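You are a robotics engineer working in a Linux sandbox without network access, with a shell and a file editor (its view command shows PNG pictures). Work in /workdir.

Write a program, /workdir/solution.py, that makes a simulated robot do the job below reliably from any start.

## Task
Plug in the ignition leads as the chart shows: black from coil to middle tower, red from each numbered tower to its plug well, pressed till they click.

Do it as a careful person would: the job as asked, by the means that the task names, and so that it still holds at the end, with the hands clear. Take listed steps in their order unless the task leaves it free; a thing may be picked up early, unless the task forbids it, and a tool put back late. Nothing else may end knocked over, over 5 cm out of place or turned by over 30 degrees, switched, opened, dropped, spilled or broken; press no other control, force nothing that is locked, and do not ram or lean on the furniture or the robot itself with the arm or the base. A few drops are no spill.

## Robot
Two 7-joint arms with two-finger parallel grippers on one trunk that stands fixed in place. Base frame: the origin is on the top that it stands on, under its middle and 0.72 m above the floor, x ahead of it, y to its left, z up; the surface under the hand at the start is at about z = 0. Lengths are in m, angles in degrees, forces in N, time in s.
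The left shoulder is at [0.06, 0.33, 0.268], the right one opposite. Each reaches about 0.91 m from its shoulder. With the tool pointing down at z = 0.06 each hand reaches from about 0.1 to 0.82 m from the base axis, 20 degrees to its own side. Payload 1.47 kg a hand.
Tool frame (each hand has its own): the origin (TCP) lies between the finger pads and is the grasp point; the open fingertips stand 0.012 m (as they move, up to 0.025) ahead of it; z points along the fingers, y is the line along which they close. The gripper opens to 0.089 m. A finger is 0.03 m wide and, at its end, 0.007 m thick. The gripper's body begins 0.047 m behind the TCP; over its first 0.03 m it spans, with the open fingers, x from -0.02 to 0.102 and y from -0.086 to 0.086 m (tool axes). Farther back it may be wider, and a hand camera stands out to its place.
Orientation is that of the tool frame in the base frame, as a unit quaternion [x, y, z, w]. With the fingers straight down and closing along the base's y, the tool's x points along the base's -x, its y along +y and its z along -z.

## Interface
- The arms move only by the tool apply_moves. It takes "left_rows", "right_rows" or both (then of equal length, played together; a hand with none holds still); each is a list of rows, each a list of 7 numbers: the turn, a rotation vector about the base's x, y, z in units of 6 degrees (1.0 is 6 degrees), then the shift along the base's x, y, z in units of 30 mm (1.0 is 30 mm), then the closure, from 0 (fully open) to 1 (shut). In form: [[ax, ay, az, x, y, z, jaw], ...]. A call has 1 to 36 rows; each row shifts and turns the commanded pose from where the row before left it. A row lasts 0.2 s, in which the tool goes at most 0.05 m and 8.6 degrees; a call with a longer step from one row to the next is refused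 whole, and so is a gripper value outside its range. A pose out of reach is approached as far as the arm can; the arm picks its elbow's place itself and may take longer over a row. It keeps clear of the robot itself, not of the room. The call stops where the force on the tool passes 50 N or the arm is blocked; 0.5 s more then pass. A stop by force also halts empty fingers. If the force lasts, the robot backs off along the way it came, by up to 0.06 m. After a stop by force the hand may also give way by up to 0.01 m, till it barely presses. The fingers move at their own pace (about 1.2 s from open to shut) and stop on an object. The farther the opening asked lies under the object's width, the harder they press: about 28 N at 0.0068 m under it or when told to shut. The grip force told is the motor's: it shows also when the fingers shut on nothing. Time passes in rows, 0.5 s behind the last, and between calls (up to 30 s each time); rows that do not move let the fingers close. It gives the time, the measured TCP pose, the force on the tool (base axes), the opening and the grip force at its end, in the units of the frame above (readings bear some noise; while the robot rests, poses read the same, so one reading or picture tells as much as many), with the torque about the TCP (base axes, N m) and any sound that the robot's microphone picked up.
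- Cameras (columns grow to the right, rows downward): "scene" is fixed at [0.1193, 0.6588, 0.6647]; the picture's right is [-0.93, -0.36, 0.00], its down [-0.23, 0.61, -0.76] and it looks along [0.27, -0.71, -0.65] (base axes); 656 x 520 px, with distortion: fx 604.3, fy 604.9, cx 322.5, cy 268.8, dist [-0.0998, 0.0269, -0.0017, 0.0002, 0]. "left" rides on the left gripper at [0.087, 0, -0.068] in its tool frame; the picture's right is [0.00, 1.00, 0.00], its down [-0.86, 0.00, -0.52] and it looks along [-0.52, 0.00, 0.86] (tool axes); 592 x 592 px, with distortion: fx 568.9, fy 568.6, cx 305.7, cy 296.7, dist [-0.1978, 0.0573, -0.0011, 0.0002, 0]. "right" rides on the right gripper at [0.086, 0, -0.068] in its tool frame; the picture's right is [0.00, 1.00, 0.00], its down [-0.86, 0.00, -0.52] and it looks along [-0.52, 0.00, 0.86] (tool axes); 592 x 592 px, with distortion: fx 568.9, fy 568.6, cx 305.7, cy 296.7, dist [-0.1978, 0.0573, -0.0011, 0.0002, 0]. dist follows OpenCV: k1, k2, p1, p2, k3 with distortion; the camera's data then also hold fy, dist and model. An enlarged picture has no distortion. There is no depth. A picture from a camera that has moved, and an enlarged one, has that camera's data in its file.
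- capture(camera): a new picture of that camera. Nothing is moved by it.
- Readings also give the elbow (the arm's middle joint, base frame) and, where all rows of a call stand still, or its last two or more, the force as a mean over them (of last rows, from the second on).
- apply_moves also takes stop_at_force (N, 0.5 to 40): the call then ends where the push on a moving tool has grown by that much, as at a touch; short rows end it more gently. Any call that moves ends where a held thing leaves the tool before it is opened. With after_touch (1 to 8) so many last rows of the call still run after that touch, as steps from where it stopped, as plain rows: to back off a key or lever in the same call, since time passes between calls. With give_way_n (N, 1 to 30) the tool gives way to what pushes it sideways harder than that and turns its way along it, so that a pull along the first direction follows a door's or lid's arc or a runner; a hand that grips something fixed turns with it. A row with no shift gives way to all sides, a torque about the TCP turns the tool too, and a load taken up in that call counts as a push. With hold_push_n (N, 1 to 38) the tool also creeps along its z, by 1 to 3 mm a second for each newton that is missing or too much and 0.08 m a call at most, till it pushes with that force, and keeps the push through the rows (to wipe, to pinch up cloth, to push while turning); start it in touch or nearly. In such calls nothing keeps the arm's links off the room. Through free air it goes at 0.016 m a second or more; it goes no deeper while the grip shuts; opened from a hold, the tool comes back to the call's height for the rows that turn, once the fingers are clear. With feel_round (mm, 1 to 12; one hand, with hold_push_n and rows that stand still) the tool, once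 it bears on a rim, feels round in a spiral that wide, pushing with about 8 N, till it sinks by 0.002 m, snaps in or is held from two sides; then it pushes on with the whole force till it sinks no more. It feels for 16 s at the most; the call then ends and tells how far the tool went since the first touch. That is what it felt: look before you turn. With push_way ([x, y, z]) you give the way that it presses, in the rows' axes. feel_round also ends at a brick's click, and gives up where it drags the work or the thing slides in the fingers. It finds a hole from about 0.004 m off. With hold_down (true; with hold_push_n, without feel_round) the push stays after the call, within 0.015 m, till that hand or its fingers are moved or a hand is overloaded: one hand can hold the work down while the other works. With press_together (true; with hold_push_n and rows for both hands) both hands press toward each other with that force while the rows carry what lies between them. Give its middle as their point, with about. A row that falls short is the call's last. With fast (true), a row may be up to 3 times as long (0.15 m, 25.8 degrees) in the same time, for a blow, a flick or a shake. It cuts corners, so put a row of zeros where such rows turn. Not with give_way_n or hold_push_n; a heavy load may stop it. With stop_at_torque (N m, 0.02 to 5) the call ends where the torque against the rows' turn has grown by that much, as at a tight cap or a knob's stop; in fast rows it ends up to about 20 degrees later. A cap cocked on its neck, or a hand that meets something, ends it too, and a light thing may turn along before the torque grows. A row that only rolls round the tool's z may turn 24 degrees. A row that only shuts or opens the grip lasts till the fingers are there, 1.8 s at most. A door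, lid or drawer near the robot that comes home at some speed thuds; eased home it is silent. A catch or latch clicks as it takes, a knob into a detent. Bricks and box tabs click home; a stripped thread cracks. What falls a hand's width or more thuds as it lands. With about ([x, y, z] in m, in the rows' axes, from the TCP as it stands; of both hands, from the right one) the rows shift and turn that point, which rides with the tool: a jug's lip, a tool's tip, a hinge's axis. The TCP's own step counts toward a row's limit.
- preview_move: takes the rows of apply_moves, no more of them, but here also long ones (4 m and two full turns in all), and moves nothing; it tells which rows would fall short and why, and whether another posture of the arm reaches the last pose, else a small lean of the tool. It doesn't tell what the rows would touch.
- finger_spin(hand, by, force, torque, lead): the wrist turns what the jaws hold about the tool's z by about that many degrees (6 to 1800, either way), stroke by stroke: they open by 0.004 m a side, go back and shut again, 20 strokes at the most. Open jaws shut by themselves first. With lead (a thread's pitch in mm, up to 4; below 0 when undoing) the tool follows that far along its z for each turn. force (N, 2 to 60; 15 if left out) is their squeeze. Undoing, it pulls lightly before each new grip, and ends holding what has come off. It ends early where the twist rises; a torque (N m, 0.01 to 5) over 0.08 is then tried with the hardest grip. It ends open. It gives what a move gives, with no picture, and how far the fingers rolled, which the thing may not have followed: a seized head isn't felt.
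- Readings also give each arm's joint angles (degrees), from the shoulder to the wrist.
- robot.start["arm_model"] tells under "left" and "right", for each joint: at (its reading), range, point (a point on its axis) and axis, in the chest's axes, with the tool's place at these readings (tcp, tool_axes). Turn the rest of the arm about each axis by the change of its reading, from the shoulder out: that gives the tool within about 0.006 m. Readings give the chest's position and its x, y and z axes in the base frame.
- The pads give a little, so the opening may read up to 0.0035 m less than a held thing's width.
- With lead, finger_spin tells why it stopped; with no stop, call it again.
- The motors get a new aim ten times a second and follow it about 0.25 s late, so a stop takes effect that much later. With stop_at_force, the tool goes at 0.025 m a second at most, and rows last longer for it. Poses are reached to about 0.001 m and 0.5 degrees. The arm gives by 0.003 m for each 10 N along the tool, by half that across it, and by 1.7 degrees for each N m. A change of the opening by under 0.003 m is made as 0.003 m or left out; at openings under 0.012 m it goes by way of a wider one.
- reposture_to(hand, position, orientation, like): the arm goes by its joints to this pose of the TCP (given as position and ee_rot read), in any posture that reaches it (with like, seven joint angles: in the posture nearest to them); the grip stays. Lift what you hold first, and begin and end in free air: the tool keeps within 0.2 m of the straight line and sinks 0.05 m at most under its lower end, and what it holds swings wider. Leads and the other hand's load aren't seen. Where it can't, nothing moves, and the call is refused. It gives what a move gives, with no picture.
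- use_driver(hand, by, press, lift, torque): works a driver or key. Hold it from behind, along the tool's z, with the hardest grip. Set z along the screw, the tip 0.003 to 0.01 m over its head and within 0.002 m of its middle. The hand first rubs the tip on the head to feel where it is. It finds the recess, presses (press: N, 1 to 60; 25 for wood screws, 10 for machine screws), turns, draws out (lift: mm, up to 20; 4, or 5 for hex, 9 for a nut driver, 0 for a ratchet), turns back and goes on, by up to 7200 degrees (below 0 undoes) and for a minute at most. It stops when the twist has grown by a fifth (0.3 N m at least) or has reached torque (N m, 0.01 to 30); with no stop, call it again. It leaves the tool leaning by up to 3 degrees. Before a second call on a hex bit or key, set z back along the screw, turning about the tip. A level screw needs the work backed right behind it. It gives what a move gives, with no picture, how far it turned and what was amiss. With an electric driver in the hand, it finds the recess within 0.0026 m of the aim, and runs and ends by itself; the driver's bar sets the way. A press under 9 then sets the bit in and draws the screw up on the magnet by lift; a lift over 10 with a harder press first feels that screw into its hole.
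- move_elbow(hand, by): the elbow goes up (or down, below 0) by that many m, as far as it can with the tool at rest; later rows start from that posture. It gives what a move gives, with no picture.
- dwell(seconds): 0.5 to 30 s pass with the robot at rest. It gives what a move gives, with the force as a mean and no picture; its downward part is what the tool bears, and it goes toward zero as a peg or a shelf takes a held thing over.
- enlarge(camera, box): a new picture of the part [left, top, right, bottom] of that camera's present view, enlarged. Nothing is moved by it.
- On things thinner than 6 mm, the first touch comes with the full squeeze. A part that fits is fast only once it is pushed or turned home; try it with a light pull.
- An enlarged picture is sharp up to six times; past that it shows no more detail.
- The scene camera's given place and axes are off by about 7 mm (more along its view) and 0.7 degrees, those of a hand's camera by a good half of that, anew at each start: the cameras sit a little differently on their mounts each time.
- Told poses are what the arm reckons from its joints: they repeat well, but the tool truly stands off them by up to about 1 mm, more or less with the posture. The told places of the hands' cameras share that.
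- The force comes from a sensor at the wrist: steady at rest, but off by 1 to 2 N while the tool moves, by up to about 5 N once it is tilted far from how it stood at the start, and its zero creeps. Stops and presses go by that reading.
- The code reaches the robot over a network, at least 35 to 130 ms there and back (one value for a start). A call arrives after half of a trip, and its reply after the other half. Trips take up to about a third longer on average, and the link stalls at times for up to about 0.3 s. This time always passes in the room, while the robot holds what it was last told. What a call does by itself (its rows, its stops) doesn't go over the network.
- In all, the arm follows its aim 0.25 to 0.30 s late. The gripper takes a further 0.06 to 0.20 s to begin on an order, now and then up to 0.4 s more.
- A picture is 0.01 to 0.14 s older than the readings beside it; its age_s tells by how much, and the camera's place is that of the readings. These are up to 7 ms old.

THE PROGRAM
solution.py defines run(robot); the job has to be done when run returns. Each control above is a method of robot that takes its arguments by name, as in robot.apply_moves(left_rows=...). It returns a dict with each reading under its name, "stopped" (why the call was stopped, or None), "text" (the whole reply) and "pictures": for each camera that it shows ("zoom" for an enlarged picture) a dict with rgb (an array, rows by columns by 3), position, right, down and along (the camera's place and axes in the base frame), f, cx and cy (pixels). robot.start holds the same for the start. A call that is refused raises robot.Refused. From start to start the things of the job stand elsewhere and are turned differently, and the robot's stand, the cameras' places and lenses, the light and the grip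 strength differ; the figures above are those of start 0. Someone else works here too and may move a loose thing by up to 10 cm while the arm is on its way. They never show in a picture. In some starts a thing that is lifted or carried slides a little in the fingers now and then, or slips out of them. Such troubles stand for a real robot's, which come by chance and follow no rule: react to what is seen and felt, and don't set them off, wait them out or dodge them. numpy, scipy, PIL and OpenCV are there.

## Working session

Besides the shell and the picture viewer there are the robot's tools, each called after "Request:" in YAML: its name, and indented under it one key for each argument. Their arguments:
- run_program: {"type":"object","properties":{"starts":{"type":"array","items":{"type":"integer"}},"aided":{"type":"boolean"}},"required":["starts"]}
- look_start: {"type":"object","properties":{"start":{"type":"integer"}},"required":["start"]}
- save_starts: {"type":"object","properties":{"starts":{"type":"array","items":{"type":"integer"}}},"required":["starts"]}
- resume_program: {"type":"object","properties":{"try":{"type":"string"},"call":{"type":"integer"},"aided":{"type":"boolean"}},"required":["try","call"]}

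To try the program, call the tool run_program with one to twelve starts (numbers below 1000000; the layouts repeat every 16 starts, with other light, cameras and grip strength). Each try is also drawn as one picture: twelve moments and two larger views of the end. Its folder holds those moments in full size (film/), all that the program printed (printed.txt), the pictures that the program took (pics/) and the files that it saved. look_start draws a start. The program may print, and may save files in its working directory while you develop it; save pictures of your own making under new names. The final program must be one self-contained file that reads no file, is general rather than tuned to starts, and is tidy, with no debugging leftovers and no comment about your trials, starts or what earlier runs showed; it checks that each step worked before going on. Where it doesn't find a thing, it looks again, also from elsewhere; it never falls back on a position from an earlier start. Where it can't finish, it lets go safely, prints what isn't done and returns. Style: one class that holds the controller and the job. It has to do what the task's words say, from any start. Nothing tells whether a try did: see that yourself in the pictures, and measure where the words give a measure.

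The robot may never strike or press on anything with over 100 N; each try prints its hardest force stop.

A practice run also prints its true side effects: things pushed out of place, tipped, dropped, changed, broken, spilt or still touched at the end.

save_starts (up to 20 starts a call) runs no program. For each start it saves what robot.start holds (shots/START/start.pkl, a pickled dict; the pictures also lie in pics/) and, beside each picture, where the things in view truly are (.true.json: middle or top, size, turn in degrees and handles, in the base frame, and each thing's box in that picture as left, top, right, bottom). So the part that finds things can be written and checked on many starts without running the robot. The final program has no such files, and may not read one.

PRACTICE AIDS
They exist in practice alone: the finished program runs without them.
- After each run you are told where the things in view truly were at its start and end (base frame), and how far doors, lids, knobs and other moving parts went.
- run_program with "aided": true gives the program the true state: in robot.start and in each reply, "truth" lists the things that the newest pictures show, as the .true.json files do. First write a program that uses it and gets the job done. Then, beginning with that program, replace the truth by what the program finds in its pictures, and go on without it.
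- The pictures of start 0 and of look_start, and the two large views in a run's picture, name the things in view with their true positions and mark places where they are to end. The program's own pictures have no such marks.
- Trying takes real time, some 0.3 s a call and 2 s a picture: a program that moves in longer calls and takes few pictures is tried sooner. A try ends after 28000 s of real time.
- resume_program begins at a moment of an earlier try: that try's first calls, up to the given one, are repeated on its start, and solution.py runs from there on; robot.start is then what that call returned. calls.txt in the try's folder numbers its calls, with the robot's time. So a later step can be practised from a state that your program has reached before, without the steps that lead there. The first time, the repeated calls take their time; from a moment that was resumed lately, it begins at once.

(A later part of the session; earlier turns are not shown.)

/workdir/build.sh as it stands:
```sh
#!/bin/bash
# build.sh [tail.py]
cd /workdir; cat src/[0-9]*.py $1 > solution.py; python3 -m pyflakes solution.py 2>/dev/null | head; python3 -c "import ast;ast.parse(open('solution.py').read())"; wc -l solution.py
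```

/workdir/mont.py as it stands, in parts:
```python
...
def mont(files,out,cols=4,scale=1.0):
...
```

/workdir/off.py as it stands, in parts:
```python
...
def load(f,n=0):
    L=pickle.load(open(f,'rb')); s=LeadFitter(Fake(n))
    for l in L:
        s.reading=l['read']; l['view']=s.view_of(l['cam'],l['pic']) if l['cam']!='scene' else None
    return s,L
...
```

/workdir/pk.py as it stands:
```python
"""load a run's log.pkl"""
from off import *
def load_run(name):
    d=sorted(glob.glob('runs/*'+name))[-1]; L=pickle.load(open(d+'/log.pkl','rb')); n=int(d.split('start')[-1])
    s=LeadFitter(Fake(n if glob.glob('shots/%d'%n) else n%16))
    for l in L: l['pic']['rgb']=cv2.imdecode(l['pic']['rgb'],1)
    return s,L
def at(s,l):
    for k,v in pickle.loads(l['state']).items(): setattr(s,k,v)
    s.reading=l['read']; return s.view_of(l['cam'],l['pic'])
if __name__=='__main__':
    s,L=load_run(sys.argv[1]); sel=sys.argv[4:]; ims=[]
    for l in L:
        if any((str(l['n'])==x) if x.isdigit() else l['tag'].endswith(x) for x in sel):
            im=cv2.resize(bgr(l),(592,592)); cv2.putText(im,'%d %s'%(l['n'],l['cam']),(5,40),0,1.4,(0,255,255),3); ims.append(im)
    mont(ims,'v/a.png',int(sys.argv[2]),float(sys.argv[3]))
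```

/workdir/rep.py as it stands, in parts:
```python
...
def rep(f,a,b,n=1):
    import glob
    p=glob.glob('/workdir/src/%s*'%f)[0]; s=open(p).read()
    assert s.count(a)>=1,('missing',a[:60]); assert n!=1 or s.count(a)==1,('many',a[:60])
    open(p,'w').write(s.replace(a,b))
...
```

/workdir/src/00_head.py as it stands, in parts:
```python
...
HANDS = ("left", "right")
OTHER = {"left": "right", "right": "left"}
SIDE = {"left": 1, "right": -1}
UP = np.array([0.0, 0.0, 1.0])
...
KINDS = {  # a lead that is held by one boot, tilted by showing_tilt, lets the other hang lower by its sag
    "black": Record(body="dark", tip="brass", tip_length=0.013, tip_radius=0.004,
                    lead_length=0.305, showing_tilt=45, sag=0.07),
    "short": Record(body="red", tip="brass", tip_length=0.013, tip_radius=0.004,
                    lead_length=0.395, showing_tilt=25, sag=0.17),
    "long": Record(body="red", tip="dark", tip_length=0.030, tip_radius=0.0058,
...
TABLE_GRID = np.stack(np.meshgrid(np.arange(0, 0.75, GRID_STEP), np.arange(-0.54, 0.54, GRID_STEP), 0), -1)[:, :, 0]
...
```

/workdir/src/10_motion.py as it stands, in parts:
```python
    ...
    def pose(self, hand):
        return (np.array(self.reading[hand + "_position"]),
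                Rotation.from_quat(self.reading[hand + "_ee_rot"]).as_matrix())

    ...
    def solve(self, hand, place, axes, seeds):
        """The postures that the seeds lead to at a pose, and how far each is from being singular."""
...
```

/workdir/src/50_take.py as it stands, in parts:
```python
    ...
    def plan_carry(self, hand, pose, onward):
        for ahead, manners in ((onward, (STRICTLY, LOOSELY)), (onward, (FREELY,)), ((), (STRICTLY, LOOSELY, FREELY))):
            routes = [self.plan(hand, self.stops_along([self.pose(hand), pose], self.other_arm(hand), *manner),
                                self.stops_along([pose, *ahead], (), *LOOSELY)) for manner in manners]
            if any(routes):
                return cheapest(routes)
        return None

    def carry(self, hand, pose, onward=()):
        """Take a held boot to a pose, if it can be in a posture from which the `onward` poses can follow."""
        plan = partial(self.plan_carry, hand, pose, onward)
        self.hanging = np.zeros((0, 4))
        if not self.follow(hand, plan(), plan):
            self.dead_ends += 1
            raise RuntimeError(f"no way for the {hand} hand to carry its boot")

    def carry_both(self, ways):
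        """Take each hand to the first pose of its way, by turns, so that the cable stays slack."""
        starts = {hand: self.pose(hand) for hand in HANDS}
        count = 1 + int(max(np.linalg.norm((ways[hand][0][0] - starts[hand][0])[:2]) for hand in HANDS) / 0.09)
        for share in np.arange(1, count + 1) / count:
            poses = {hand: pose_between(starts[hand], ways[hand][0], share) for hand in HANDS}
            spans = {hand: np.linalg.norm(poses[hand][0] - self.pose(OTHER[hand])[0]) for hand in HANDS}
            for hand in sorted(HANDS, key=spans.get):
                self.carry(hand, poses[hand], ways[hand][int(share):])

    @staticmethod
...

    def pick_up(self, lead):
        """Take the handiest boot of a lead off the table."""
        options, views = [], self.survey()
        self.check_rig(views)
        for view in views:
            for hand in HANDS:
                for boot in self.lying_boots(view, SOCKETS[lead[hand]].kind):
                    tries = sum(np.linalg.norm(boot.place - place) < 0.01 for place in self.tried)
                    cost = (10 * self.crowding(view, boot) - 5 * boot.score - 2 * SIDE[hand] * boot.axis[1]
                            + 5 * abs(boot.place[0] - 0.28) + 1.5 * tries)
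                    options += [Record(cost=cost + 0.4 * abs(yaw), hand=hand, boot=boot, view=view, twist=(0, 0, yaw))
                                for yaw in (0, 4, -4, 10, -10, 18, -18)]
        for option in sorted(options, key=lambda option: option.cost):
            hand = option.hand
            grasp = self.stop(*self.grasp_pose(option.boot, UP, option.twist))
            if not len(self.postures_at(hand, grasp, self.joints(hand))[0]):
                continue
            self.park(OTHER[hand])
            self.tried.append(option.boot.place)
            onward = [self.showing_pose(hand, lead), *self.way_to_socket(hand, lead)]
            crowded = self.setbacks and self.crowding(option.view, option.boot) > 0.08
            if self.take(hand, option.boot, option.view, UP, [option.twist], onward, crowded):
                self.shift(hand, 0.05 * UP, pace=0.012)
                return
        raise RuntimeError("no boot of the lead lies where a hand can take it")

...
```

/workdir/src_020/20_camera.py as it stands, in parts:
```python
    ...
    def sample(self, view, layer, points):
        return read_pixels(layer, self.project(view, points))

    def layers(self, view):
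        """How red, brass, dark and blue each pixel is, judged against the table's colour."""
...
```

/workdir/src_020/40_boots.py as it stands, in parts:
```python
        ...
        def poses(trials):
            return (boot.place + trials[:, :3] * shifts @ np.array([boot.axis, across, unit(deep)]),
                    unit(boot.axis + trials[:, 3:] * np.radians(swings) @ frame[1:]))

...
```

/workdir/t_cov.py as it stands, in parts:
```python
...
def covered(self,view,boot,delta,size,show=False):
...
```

```bash
cd /workdir && cat t_cov0.py; echo ------; cat t_cov.py; echo -----; cat t_104.py; echo ----; cat rep.py; cat evs.sh; ls; ls runs | tail -20
```

```text
from pk import *
from multiprocessing import Pool
def f(name):
    s,L=load_run(name); out=[]; V=[l for l in L if l['tag']=='pick_up/survey' and l['truth']]
    for a,b in zip(V[::2],V[1::2]):
        if len(pickle.loads(a['state'])['plugged']) not in(2,4): continue
        T={tuple(np.round(t['centre'],2)):t for l in(a,b) for t in l['truth'] if 'plug lead' in t['name'] and t['centre'][2]<.03}
        T=list(T.values())
        for l in(a,b):
            v=at(s,l)
            for k in('short','long'):
                for bt in s.lying_boots(v,k):
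                    me=min(T,key=lambda t:np.linalg.norm(np.array(t['corners'])-bt.place+.036*bt.axis,axis=1).min())
                    C=np.array(me['corners']); C=C if np.linalg.norm(C[0]-bt.place)<np.linalg.norm(C[-1]-bt.place) else C[::-1]; under=None
                    for o in T:
                        if o is me or o['centre'][2]<=me['centre'][2]+.0005: continue
                        D=np.array(o['corners']); u=np.linalg.solve(np.c_[(C[-1]-C[0])[:2],(D[0]-D[-1])[:2]],(D[0]-C[0])[:2])
                        if -.1<u[0]<1.1 and -.1<u[1]<1.1: under=u[0]
                    out.append((name,l['n'],bt,under,Record(**{**vars(v),'colour':v.colour[...,:1].astype(np.float16),'free':v.free.astype(np.float16),'layers':{'red':v.layers['red'].astype(np.float16)}}),s.mount))
    return out
names=[d.split('/')[1] for d in sorted(glob.glob('runs/0[12][01579]_*/log.pkl')) if d[5:8] in('015','017','019','020')]
names=[n for i,n in enumerate(names) if int(n[9:])%16 in(1,8,9,11,5,6) or i%3==0]
R=sum(Pool(2).map(f,names),[]); pickle.dump(R,open('cov.pkl','wb')); print(len(R),sum(r[3] is not None for r in R))
------
from off import *
s=LeadFitter(Fake(0)); R=pickle.load(open('cov.pkl','rb'))
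def covered(self,view,boot,delta,size,show=False):
    inside=cv2.erode(view.layers['red'],np.ones((3,3)))>0.5
    bright=np.where(inside,cv2.GaussianBlur(view.colour[...,0],(0,0),0.7),0)
    ridge=inside&(cv2.morphologyEx(bright,cv2.MORPH_BLACKHAT,np.ones((size,size)))<delta)
    labels=cv2.connectedComponents(ridge.astype(np.uint8),connectivity=4)[1]
    start=self.project(view,boot.place-0.047*boot.axis)
    rows,cols=np.nonzero(ridge); P=np.c_[cols,rows]; d=np.linalg.norm(P-start,axis=1)
    own=labels[rows,cols]==labels[rows,cols][d.argmin()]
    edge=cv2.erode(view.free,np.ones((13,13)),borderValue=0)[rows,cols]<1
    L=d[own].max()*view.place[2]/view.focal[0]
    if show:
        im=cv2.cvtColor((np.exp(view.colour[...,0])-6).clip(0,255).astype(np.uint8),cv2.COLOR_GRAY2BGR); im[ridge]=(0,0,255); im[rows[own],cols[own]]=(0,255,0); return im
    return not(edge[own].any() or L>.26),L
for r in R:
    v=r[4]; v.colour=v.colour.astype(np.float32); v.free=v.free.astype(np.float32); v.layers['red']=v.layers['red'].astype(np.float32)
if __name__=='__main__':
  for size in(9,15,25):
    for delta in(.02,.035,.05,.08):
        o=[]
        for name,n,b,u,v,m in R: s.mount=m; o.append(covered(s,v,b,delta,size)[0])
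        U=[(r[3],c) for r,c in zip(R,o) if r[3] is not None]
        print(size,delta,'false',sum(c for r,c in zip(R,o) if r[3] is None),'of',len(R)-len(U),'hit',sum(c for u,c in U if u<.75),'of',sum(u<.75 for u,c in U),'far',sum(c for u,c in U if u>=.75),'of',sum(u>=.75 for u,c in U))
-----
from pk import *
np.set_printoptions(precision=3,suppress=True)
s,L=load_run('021_start104'); l=[l for l in L if l['n']==198][0]; at(s,l); s.first_rig=s.rig
def setq(h,q):
    (p,),(R,)=s.forward(h,np.radians(q))[:2]; s.reading.update({h+'_position':p,h+'_ee_rot':Rotation.from_matrix(R).as_quat(),h+'_joint angles':q})
setq('left',[-9,-60,93,154,8,41,156]); s.held['left']=Record(kind='short',**vars(GRIP))
lead=LEADS[2]
ways={h:s.way_to_socket(h,lead) for h in HANDS}
print({h:[w[0] for w in ways[h]] for h in HANDS})
for h in HANDS:
    m,r=s.balls(h,s.joints(h)); T=s.other_arm(h); print(h,'gap now',s.clearance(h,s.joints(h)[None],T),s.clearance(h,s.joints(h)[None],()))
    for share in (1/3,.5,1):
        p=pose_between(s.pose(h),ways[h][0],share)
        print(' ',share,p[0],len(s.postures_at(h,s.stop(*p,T),s.joints(h))[0]),len(s.postures_at(h,s.stop(*p),s.joints(h))[0]),bool(s.plan_carry(h,p,ways[h])))
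----
import re
def rep(f,a,b,n=1):
    import glob
    p=glob.glob('/workdir/src/%s*'%f)[0]; s=open(p).read()
    assert s.count(a)>=1,('missing',a[:60]); assert n!=1 or s.count(a)==1,('many',a[:60])
    open(p,'w').write(s.replace(a,b))
def setdef(f,name,text):
    """replace method/function `name` (with its decorator) by text"""
    import glob
    p=glob.glob('/workdir/src/%s*'%f)[0]; L=open(p).read().split('\n')
    i=[k for k,l in enumerate(L) if re.match(r'(    )?def %s\('%name,l)]; assert len(i)==1,(name,i); i=i[0]
    ind=len(L[i])-len(L[i].lstrip()); j=i+1
    while j<len(L) and (not L[j].strip() or len(L[j])-len(L[j].lstrip())>ind): j+=1
    while not L[j-1].strip(): j-=1
    if L[i-1].strip().startswith('@'): i-=1
    new=text.strip('\n').split('\n') if text.strip() else []
    if not new: j+=1
    open(p,'w').write('\n'.join(L[:i]+new+L[j:]))
#!/bin/bash
./ev.sh "$1" | sed -E 's/\|[0-9]+:(mid|coil|w[123]|t[123]) click//g; s/[0-9]+:REF\[[^]]*\][a-z_]*( |$)/r /g; s/[0-9]+:REF\[[^]]*\]REFUSED[^;]*; nothing moved [a-z_]*/r/g; s/ +/ /g' | grep -vE '^[0-9]+:pick (r )*[RL] (r )*[RL] *(r *)*$' | cut -c1-${W:-500}
M0.pkl
air0.pkl
air16.pkl
armconst.py
build.sh
d1.py
d2.py
d3.py
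data
dev.py
devlib.py
e1.py
e2.py
e3.py
e4.py
e5.py
e6.py
e7.py
e8.py
e9.py
ev.sh
evs.sh
f1.txt
f2.txt
fake.py
fall.sh
k1.py
k2.py
k3.py
kin.py
last.sh
m1.py
mk.py
mont.py
o1.txt
o2.txt
off.py
p1.py
p2.py
p3.py
p4.py
pf.py
pics
pk.py
pk2.py
rep.py
runs
shots
solution.py
src
src_014
src_017
src_020
start0
survey0.pkl
t_104.py
t_aim.py
t_aim2.py
t_air.py
t_boot.py
t_chk.py
t_cov.py
t_cov0.py
t_cross.py
t_crowd.py
t_hand.py
t_lay.py
t_lg.py
t_loose.py
t_prof.py
t_ref.py
t_rig.py
t_rig2.py
t_take.py
t_take2.py
t_tilt.py
t_tip.py
tail.py
tr.sh
v
020_start19
020_start2
020_start21
020_start22
020_start23
020_start24
020_start26
020_start31
021_start100
021_start101
021_start102
021_start103
021_start104
021_start105
021_start106
021_start107
021_start108
021_start109
021_start112
021_start113
```

```bash
cd /workdir && cp -r src src_021 && python3 - <<'E'
from rep import *
rep('50','''            spans = {hand: np.linalg.norm(poses[hand][0] - self.pose(OTHER[hand])[0]) for hand in HANDS}
            for hand in sorted(HANDS, key=spans.get):
                self.carry(hand, poses[hand], ways[hand][int(share):])
''','''            first = min(HANDS, key=lambda hand: np.linalg.norm(poses[hand][0] - self.pose(OTHER[hand])[0]))
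            if not self.plan_carry(first, poses[first], ()):
                first = OTHER[first]
            for hand in (first, OTHER[first]):
                self.carry(hand, poses[hand], ways[hand][int(share):])
''')
s=open('t_cov0.py').read()
s=s.replace("u=np.linalg.solve(np.c_[(C[-1]-C[0])[:2],(D[0]-D[-1])[:2]],(D[0]-C[0])[:2])","u=np.linalg.lstsq(np.c_[(C[-1]-C[0])[:2],(D[0]-D[-1])[:2]],(D[0]-C[0])[:2],rcond=None)[0]")
open('t_cov0.py','w').write(s)
E
./build.sh; python3 - <<'E'
import json,glob
for f in sorted(glob.glob('/workdir/shots/8/pics/*.true.json')):
    d=json.load(open(f)); print(f)
    for t in (d if isinstance(d,list) else d.get('things',d)):
        if 'lead' in t['name']: print(json.dumps(t)[:700])
E
cat pk.py off.py
```

```text
1363 solution.py
/workdir/shots/8/pics/000_left.true.json
{"name": "coil lead", "centre": [0.171, 0.1, 0.005], "corners": [[0.151, -0.015, 0.009], [0.151, -0.015, 0.009], [0.191, 0.214, 0.009], [0.191, 0.214, 0.009]], "top_z": 0.009}
{"name": "short lead boot", "centre": [0.195, 0.237, 0.009], "size": [0.017, 0.017, 0.049], "yaw": -1.0, "tilt": 90, "foot_top_z": [0.0, 0.017]}
{"name": "short lead boot", "centre": [0.147, -0.038, 0.009], "size": [0.017, 0.017, 0.049], "yaw": 168.0, "tilt": 90, "foot_top_z": [0.0, 0.017]}
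{"name": "spark plug lead", "centre": [0.226, -0.108, 0.005], "corners": [[0.192, 0.05, 0.009], [0.252, -0.267, 0.009], [0.252, -0.267, 0.009], [0.192, 0.05, 0.009]], "top_z": 0.009}
{"name": "short lead boot", "centre": [0.187, 0.073, 0.009], "size": [0.017, 0.017, 0.049], "yaw": -177.0, "tilt": 90, "foot_top_z": [0.0, 0.017]}
{"name": "long lead boot", "centre": [0.256, -0.298, 0.009], "size": [0.017, 0.017, 0.066], "yaw": 6.0, "tilt": 90, "foot_top_z": [0.0, 0.017]}
{"name": "spark plug lead", "centre": [0.222, -0.043, 0.008], "corners": [[0.181, -0.2, 0.008], [0.181, -0.2, 0.008], [0.25, 0.116, 0.008], [0.25, 0.116, 0.008]], "top_z": 0.016}
{"name": "short lead boot", "centre": [0.254, 0.139, 0.008], "size": [0.017, 0.017, 0.049], "yaw": -10.0, "tilt": 90, "foot_top_z": [-0.002, 0.018]}
{"name": "long lead boot", "centre": [0.173, -0.23, 0.009], "size": [0.017, 0.017, 0.066], "yaw": 166.0, "tilt": 91, "foot_top_z": [-0.002, 0.02]}
{"name": "spark plug lead", "centre": [0.293, 0.073, 0.005], "corners": [[0.309, 0.234, 0.009], [0.276, -0.088, 0.009], [0.276, -0.088, 0.009], [0.309, 0.234, 0.009]], "top_z": 0.009}
{"name": "short lead boot", "centre": [0.312, 0.256, 0.009], "size": [0.017, 0.017, 0.049], "yaw": -4.0, "tilt": 90, "foot_top_z": [0.0, 0.017]}
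{"name": "long lead boot", "centre": [0.272, -0.119, 0.009], "size": [0.017, 0.017, 0.066], "yaw": 176.0, "tilt": 90, "foot_top_z": [0.0, 0.017]}
/workdir/shots/8/pics/000_right.true.json
{"name": "coil lead", "centre": [0.171, 0.1, 0.005], "corners": [[0.151, -0.015, 0.009], [0.151, -0.015, 0.009], [0.191, 0.214, 0.009], [0.191, 0.214, 0.009]], "top_z": 0.009}
{"name": "short lead boot", "centre": [0.195, 0.237, 0.009], "size": [0.017, 0.017, 0.049], "yaw": -1.0, "tilt": 90, "foot_top_z": [0.0, 0.017]}
{"name": "short lead boot", "centre": [0.147, -0.038, 0.009], "size": [0.017, 0.017, 0.049], "yaw": 168.0, "tilt": 90, "foot_top_z": [0.0, 0.017]}
{"name": "spark plug lead", "centre": [0.226, -0.108, 0.005], "corners": [[0.192, 0.05, 0.009], [0.252, -0.267, 0.009], [0.252, -0.267, 0.009], [0.192, 0.05, 0.009]], "top_z": 0.009}
{"name": "short lead boot", "centre": [0.187, 0.073, 0.009], "size": [0.017, 0.017, 0.049], "yaw": -177.0, "tilt": 90, "foot_top_z": [0.0, 0.017]}
{"name": "long lead boot", "centre": [0.256, -0.298, 0.009], "size": [0.017, 0.017, 0.066], "yaw": 6.0, "tilt": 90, "foot_top_z": [0.0, 0.017]}
{"name": "spark plug lead", "centre": [0.222, -0.043, 0.008], "corners": [[0.181, -0.2, 0.008], [0.181, -0.2, 0.008], [0.25, 0.116, 0.008], [0.25, 0.116, 0.008]], "top_z": 0.016}
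{"name": "short lead boot", "centre": [0.254, 0.139, 0.008], "size": [0.017, 0.017, 0.049], "yaw": -10.0, "tilt": 90, "foot_top_z": [-0.002, 0.018]}
{"name": "long lead boot", "centre": [0.173, -0.23, 0.009], "size": [0.017, 0.017, 0.066], "yaw": 166.0, "tilt": 91, "foot_top_z": [-0.002, 0.02]}
{"name": "spark plug lead", "centre": [0.293, 0.073, 0.005], "corners": [[0.309, 0.234, 0.009], [0.276, -0.088, 0.009], [0.276, -0.088, 0.009], [0.309, 0.234, 0.009]], "top_z": 0.009}
{"name": "short lead boot", "centre": [0.312, 0.256, 0.009], "size": [0.017, 0.017, 0.049], "yaw": -4.0, "tilt": 90, "foot_top_z": [0.0, 0.017]}
{"name": "long lead boot", "centre": [0.272, -0.119, 0.009], "size": [0.017, 0.017, 0.066], "yaw": 176.0, "tilt": 90, "foot_top_z": [0.0, 0.017]}
/workdir/shots/8/pics/000_scene.true.json
{"name": "coil lead", "centre": [0.171, 0.1, 0.005], "corners": [[0.151, -0.015, 0.009], [0.151, -0.015, 0.009], [0.191, 0.214, 0.009], [0.191, 0.214, 0.009]], "top_z": 0.009, "box": [370, 324, 440, 427]}
{"name": "short lead boot", "centre": [0.195, 0.237, 0.009], "size": [0.017, 0.017, 0.049], "yaw": -1.0, "tilt": 90, "foot_top_z": [0.0, 0.017], "box": [351, 424, 374, 456]}
{"name": "short lead boot", "centre": [0.147, -0.038, 0.009], "size": [0.017, 0.017, 0.049], "yaw": 168.0, "tilt": 90, "foot_top_z": [0.0, 0.017], "box": [436, 307, 452, 327]}
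{"name": "spark plug lead", "centre": [0.226, -0.108, 0.005], "corners": [[0.192, 0.05, 0.009], [0.252, -0.267, 0.009], [0.252, -0.267, 0.009], [0.192, 0.05, 0.009]], "top_z": 0.009, "box": [400, 235, 416, 344]}
{"name": "short lead boot", "centre": [0.187, 0.073, 0.009], "size": [0.017, 0.017, 0.049], "yaw": -177.0, "tilt": 90, "foot_top_z": [0.0, 0.017], "box": [397, 343, 409, 369]}
{"name": "long lead boot", "centre": [0.256, -0.298, 0.009], "size": [0.017, 0.017, 0.066], "yaw": 6.0, "tilt": 90, "foot_top_z": [0.0, 0.017], "box": [411, 217, 421, 237]}
{"name": "spark plug lead", "centre": [0.222, -0.043, 0.008], "corners": [[0.181, -0.2, 0.008], [0.181, -0.2, 0.008], [0.25, 0.116, 0.008], [0.25, 0.116, 0.008]], "top_z": 0.016, "box": [352, 259, 445, 364]}
{"name": "short lead boot", "centre": [0.254, 0.139, 0.008], "size": [0.017, 0.017, 0.049], "yaw": -10.0, "tilt": 90, "foot_top_z": [-0.002, 0.018], "box": [334, 363, 356, 388]}
{"name": "long lead boot", "centre": [0.173, -0.23, 0.009], "size": [0.017, 0.017, 0.066], "yaw": 166.0, "tilt": 91, "foot_top_z": [-0.002, 0.02], "box": [441, 242, 461, 263]}
{"name": "spark plug lead", "centre": [0.293, 0.073, 0.005], "corners": [[0.309, 0.234, 0.009], [0.276, -0.088, 0.009], [0.276, -0.088, 0.009], [0.309, 0.234, 0.009]], "top_z": 0.009, "box": [280, 283, 378, 412]}
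{"name": "short lead boot", "centre": [0.312, 0.256, 0.009], "size": [0.017, 0.017, 0.049], "yaw": -4.0, "tilt": 90, "foot_top_z": [0.0, 0.017], "box": [259, 410, 285, 441]}
{"name": "long lead boot", "centre": [0.272, -0.119, 0.009], "size": [0.017, 0.017, 0.066], "yaw": 176.0, "tilt": 90, "foot_top_z": [0.0, 0.017], "box": [374, 263, 393, 286]}
"""load a run's log.pkl"""
from off import *
def load_run(name):
    d=sorted(glob.glob('runs/*'+name))[-1]; L=pickle.load(open(d+'/log.pkl','rb')); n=int(d.split('start')[-1])
    s=LeadFitter(Fake(n if glob.glob('shots/%d'%n) else n%16))
    for l in L: l['pic']['rgb']=cv2.imdecode(l['pic']['rgb'],1)
    return s,L
def at(s,l):
    for k,v in pickle.loads(l['state']).items(): setattr(s,k,v)
    s.reading=l['read']; return s.view_of(l['cam'],l['pic'])
if __name__=='__main__':
    s,L=load_run(sys.argv[1]); sel=sys.argv[4:]; ims=[]
    for l in L:
        if any((str(l['n'])==x) if x.isdigit() else l['tag'].endswith(x) for x in sel):
            im=cv2.resize(bgr(l),(592,592)); cv2.putText(im,'%d %s'%(l['n'],l['cam']),(5,40),0,1.4,(0,255,255),3); ims.append(im)
    mont(ims,'v/a.png',int(sys.argv[2]),float(sys.argv[3]))
"""offline harness"""
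import pickle,glob,time,sys
for f in sorted(glob.glob('src/[0-9]*.py')): pass
exec(compile(''.join(open(f).read() for f in sorted(glob.glob('src/[0-9]*.py'))),'all','exec'))
from mont import mont
np.set_printoptions(suppress=True,linewidth=200,precision=2)
class Fake:
    def __init__(s,n): s.start=pickle.load(open('shots/%d/start.pkl'%n,'rb'))
def load(f,n=0):
    L=pickle.load(open(f,'rb')); s=LeadFitter(Fake(n))
    for l in L:
        s.reading=l['read']; l['view']=s.view_of(l['cam'],l['pic']) if l['cam']!='scene' else None
    return s,L
def bgr(l): return l['pic']['rgb'][...,::-1].copy()
def table_colour(s,L):
    for h in HANDS:
        V=[l['view'] for l in L if l['cam']==h and l['tag'] in('boot','pre','survey')]
        s.table_colour[h]=np.median(np.vstack([v.colour[v.free>0] - v.colour[v.free>0][:,1:2] for v in V]),0)
def true_boots(T):
    out=[];C=[(np.array(c),t['name']+str(np.round(t['centre'],2))) for t in T if 'corners' in t and 'lead' in t['name'] for c in t['corners']]
    for t in T:
        if 'boot' in t['name'] and C:
            c=np.array(t['centre']); e,n=min(C,key=lambda e:np.linalg.norm(e[0]-c))
            if np.linalg.norm(e-c)>.04: continue
            d=unit(c-e); k='long' if 'long' in t['name'] else 'black' if 'coil' in n else 'short'
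            out.append(Record(kind=k,place=c+d*(.003 if k=='long' else .0115),axis=d,lead=n))
    return out
```

```bash
cd /workdir && sed -i "s/C=np.array(me\['corners'\]);/C=np.array(me['corners'])[[0,2]];/; s/D=np.array(o\['corners'\]);/D=np.array(o['corners'])[[0,2]];/; s/\[01579\]/[01579]/; s/in('015','017','019','020')/in('015','017','019','020','021')/" t_cov0.py && time timeout 570 python3 t_cov0.py 2>&1 | tail -5
```

```text
317 59
real	0m22.513s
user	0m39.797s
sys	0m2.965s
```

```bash
cd /workdir && time timeout 570 python3 t_cov.py
```

```text
9 0.02 false 3 of 258 hit 20 of 46 far 5 of 13
9 0.035 false 1 of 258 hit 16 of 46 far 0 of 13
9 0.05 false 1 of 258 hit 14 of 46 far 0 of 13
9 0.08 false 1 of 258 hit 10 of 46 far 0 of 13
15 0.02 false 16 of 258 hit 30 of 46 far 8 of 13
15 0.035 false 5 of 258 hit 27 of 46 far 8 of 13
15 0.05 false 1 of 258 hit 27 of 46 far 7 of 13
15 0.08 false 1 of 258 hit 22 of 46 far 4 of 13
25 0.02 false 52 of 258 hit 36 of 46 far 11 of 13
25 0.035 false 23 of 258 hit 33 of 46 far 8 of 13
25 0.05 false 8 of 258 hit 33 of 46 far 8 of 13
25 0.08 false 1 of 258 hit 32 of 46 far 8 of 13
real	0m16.870s
user	0m15.171s
sys	0m3.131s
```

```bash
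cd /workdir && cat > t_cov2.py <<'E'
from t_cov import *
ims=[]
for name,n,b,u,v,m in R:
    s.mount=m; c,L=covered(s,v,b,.07,25)
    if c!=(u is not None):
        print(name,int(name[9:])%16,n,b.kind,b.place[:2],u if u is None else round(u,2),c,round(L,2))
        if len(ims)<12:
            im=covered(s,v,b,.07,25,True); cv2.putText(im,'%s %d'%(name,n),(5,40),0,1,(0,255,255),2); ims.append(im)
mont(ims,'v/a.png',4,.7)
E
python3 t_cov2.py
```

```text
015_start25 9 130 short [0.39 0.29] None True 0.1
015_start27 11 104 long [ 0.3  -0.22] 0.95 False 0.27
015_start8 8 95 short [0.18 0.08] 0.41 False 0.12
015_start8 8 172 short [0.18 0.08] 0.41 False 0.09
017_start11 11 106 long [ 0.3  -0.22] 0.95 False 0.28
017_start25 9 155 short [0.26 0.24] 0.73 False 0.3
017_start25 9 249 short [0.33 0.06] -0.01 False 0.28
017_start25 9 253 short [0.33 0.06] -0.01 False 0.11
017_start25 9 253 long [ 0.42 -0.32] 1.01 False 0.29
017_start8 8 95 short [0.18 0.08] 0.34 False 0.13
019_start11 11 131 long [ 0.3  -0.22] 0.95 False 0.28
019_start11 11 152 short [0.29 0.27] 0.85 False 0.19
019_start11 11 158 long [ 0.27 -0.04] 0.25 False 0.04
019_start11 11 234 long [ 0.27 -0.04] 0.25 False 0.09
019_start4 4 96 short [0.26 0.05] None True 0.2
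019_start8 8 96 short [0.18 0.08] 0.41 False 0.11
019_start8 8 243 short [0.18 0.09] 0.4 False 0.07
019_start8 8 243 long [0.17 0.03] 0.4 False 0.1
020_start21 5 257 short [0.3  0.26] None True 0.06
020_start24 8 95 short [0.18 0.08] 0.34 False 0.13
020_start24 8 178 short [0.18 0.08] 0.34 False 0.13
```

View /workdir/v/a.png

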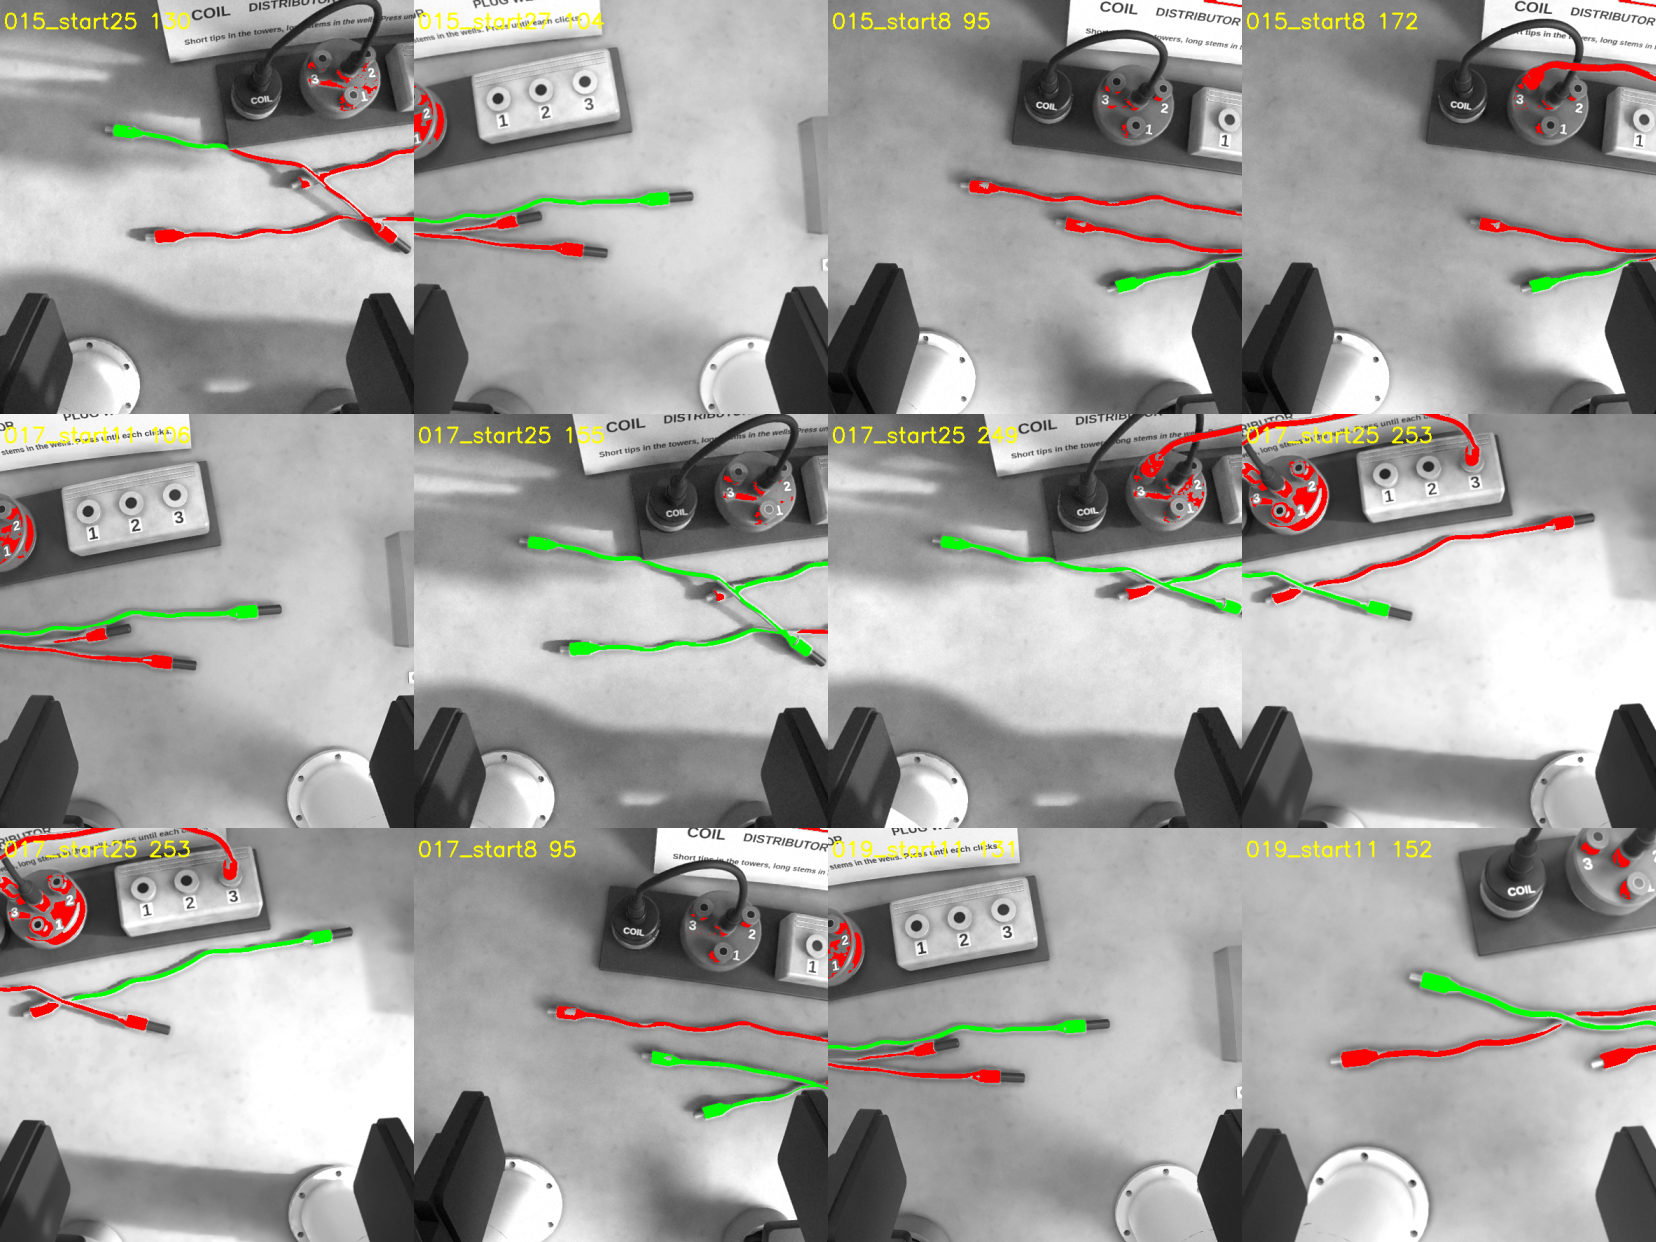

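```bash
cd /workdir && python3 - <<'E'
from rep import *
rep('50','''    def pick_up(self, lead):
''','''    def cable_runs(self, views):
        """The points of each unbroken run of red cable on the table. A cable's bright ridge breaks where
        another lead lies over it."""
        grid, ridges = cv2.resize(TABLE_GRID, None, fx=4, fy=4) + 0.005 * UP, False
        for view in views:
            red = cv2.erode(self.layers(view)["red"], np.ones((3, 3))) > 0.5
            bright = red * cv2.GaussianBlur(view.colour[..., 0], (0, 0), 0.7)
            ridge = red & (cv2.morphologyEx(bright, cv2.MORPH_BLACKHAT, np.ones((25, 25))) < 0.07)
            ridges |= (self.sample(view, ridge * view.free, grid) > 0.7) & (grid[..., 1] * SIDE[view.hand] > 0)
        count, labels = cv2.connectedComponents(np.uint8(ridges), connectivity=4)
        return [grid[ridges][labels[ridges] == label] for label in range(1, count)]

    @staticmethod
    def lies_on_top(boot, runs):
        """Whether a boot's cable is seen to lie under no other lead."""
        reaches = [np.linalg.norm(run - boot.place + 0.047 * boot.axis, axis=1) for run in runs]
        return any(reach.min() < 0.006 and reach.max() > 0.7 * KINDS[boot.kind].lead_length for reach in reaches)

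    def pick_up(self, lead):
''')
E
cat > t_cov3.py <<'E'
from t_cov import *
import itertools
# pair the views
V={}
for name,n,b,u,v,m in R: V.setdefault((name,n),[v,m,[]])[2].append((b,u))
K=list(V); tot=np.zeros((2,2),int); ims=[]
for a,b in zip(K,K[1:]):
    if a[0]!=b[0] or not 0<b[1]-a[1]<9 or V[a][0].hand!='left': continue
    s.mount=V[a][1]; t=time.time(); runs=s.cable_runs([V[a][0],V[b][0]]); t=time.time()-t; bad=0
    im=np.zeros((330,900,3),np.uint8); P=lambda p:np.c_[450-p[:,1]*1000,450-p[:,0]*1000].astype(int)
    for r in runs:
        q=P(r); q=q[(q>=0).all(1)&(q<[900,330]).all(1)]; im[q[:,1],q[:,0]]=np.random.randint(60,255,3)
    for bt,u in V[a][2]+V[b][2]:
        top=s.lies_on_top(bt,runs); tot[int(u is None),int(top)]+=1
        cv2.putText(im,('T' if top else 'c')+('' if u is None else '/u'),tuple(P(bt.place[None])[0].tolist()),0,.7,(255,255,255),2)
        if top!=(u is None): bad=1; print(a,int(a[0][9:])%16,bt.kind,bt.place[:2],u if u is None else round(u,2),top,round(t,1))
    if bad: cv2.putText(im,'%s %d'%a,(5,20),0,.7,(0,255,255),2); ims.append(im)
print(tot); ims=ims[:18]; ims+=[ims[0]*0]*(-len(ims)%3)
cv2.imwrite('v/a.png',cv2.resize(np.vstack([np.hstack(ims[i:i+3]) for i in range(0,len(ims),3)]),None,fx=.62,fy=.62,interpolation=cv2.INTER_AREA))
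E
python3 t_cov3.py | tail -50
```

```text
('017_start6', 103) 6 long [ 0.26 -0.22] None False 0.1
('017_start6', 179) 6 short [0.12 0.14] None False 0.2
('017_start6', 179) 6 long [ 0.26 -0.22] None False 0.2
('017_start8', 119) 8 short [0.26 0.15] None False 0.2
('017_start8', 119) 8 short [0.31 0.27] None False 0.2
('017_start8', 119) 8 long [ 0.17 -0.23] None False 0.2
('017_start8', 119) 8 long [ 0.27 -0.13] None False 0.2
('017_start8', 342) 8 short [0.18 0.08] None False 0.2
('017_start8', 342) 8 long [ 0.26 -0.3 ] None False 0.2
('017_start8', 365) 8 short [0.31 0.27] None False 0.2
('017_start8', 365) 8 long [ 0.26 -0.3 ] None False 0.2
('017_start8', 365) 8 long [ 0.27 -0.12] None False 0.2
('019_start11', 127) 11 long [ 0.3  -0.22] 0.95 True 0.1
('019_start11', 152) 11 short [0.21 0.09] None False 0.1
('019_start11', 152) 11 long [ 0.29 -0.29] None False 0.1
('019_start4', 92) 4 short [0.26 0.05] None False 0.2
('019_start4', 92) 4 short [0.26 0.05] None False 0.2
('019_start4', 175) 4 long [ 0.44 -0.02] None False 0.2
('019_start6', 145) 6 short [0.12 0.15] None False 0.1
('019_start6', 145) 6 long [ 0.26 -0.22] None False 0.1
('019_start8', 243) 8 short [0.26 0.14] None False 0.2
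('019_start8', 243) 8 short [0.19 0.28] None False 0.2
('019_start8', 243) 8 long [ 0.18 -0.23] None False 0.2
('019_start8', 243) 8 long [ 0.15 -0.11] None False 0.2
('019_start8', 243) 8 long [ 0.19 -0.02] None False 0.2
('019_start9', 122) 9 long [ 0.25 -0.06] None False 0.2
('019_start9', 122) 9 long [ 0.25 -0.06] None False 0.2
('019_start9', 203) 9 long [0.49 0.08] None False 0.2
('020_start16', 191) 0 short [0.24 0.14] None False 0.2
('020_start16', 191) 0 long [ 0.2  -0.25] None False 0.2
('020_start16', 217) 0 short [0.24 0.14] None False 0.1
('020_start16', 217) 0 short [0.34 0.19] None False 0.1
('020_start16', 217) 0 short [0.34 0.31] None False 0.1
('020_start16', 217) 0 long [ 0.2  -0.25] None False 0.1
('020_start16', 217) 0 long [ 0.32 -0.2 ] None False 0.1
('020_start16', 217) 0 long [ 0.25 -0.07] None False 0.1
('020_start21', 175) 5 short [0.27 0.18] None False 0.1
('020_start21', 175) 5 short [0.39 0.16] None False 0.1
('020_start21', 175) 5 short [0.3  0.26] None False 0.1
('020_start21', 175) 5 long [ 0.17 -0.2 ] None False 0.1
('020_start21', 175) 5 long [ 0.29 -0.22] None False 0.1
('020_start21', 175) 5 long [ 0.22 -0.12] None False 0.1
('020_start21', 257) 5 short [0.3  0.26] None False 0.2
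('020_start21', 257) 5 long [ 0.22 -0.12] None False 0.2
('020_start22', 146) 6 short [0.12 0.14] None False 0.2
('020_start22', 146) 6 long [ 0.26 -0.22] None False 0.2
('020_start22', 221) 6 short [0.12 0.14] None False 0.2
('020_start22', 221) 6 long [ 0.26 -0.22] None False 0.2
[[ 53   6]
 [ 59 199]]
```

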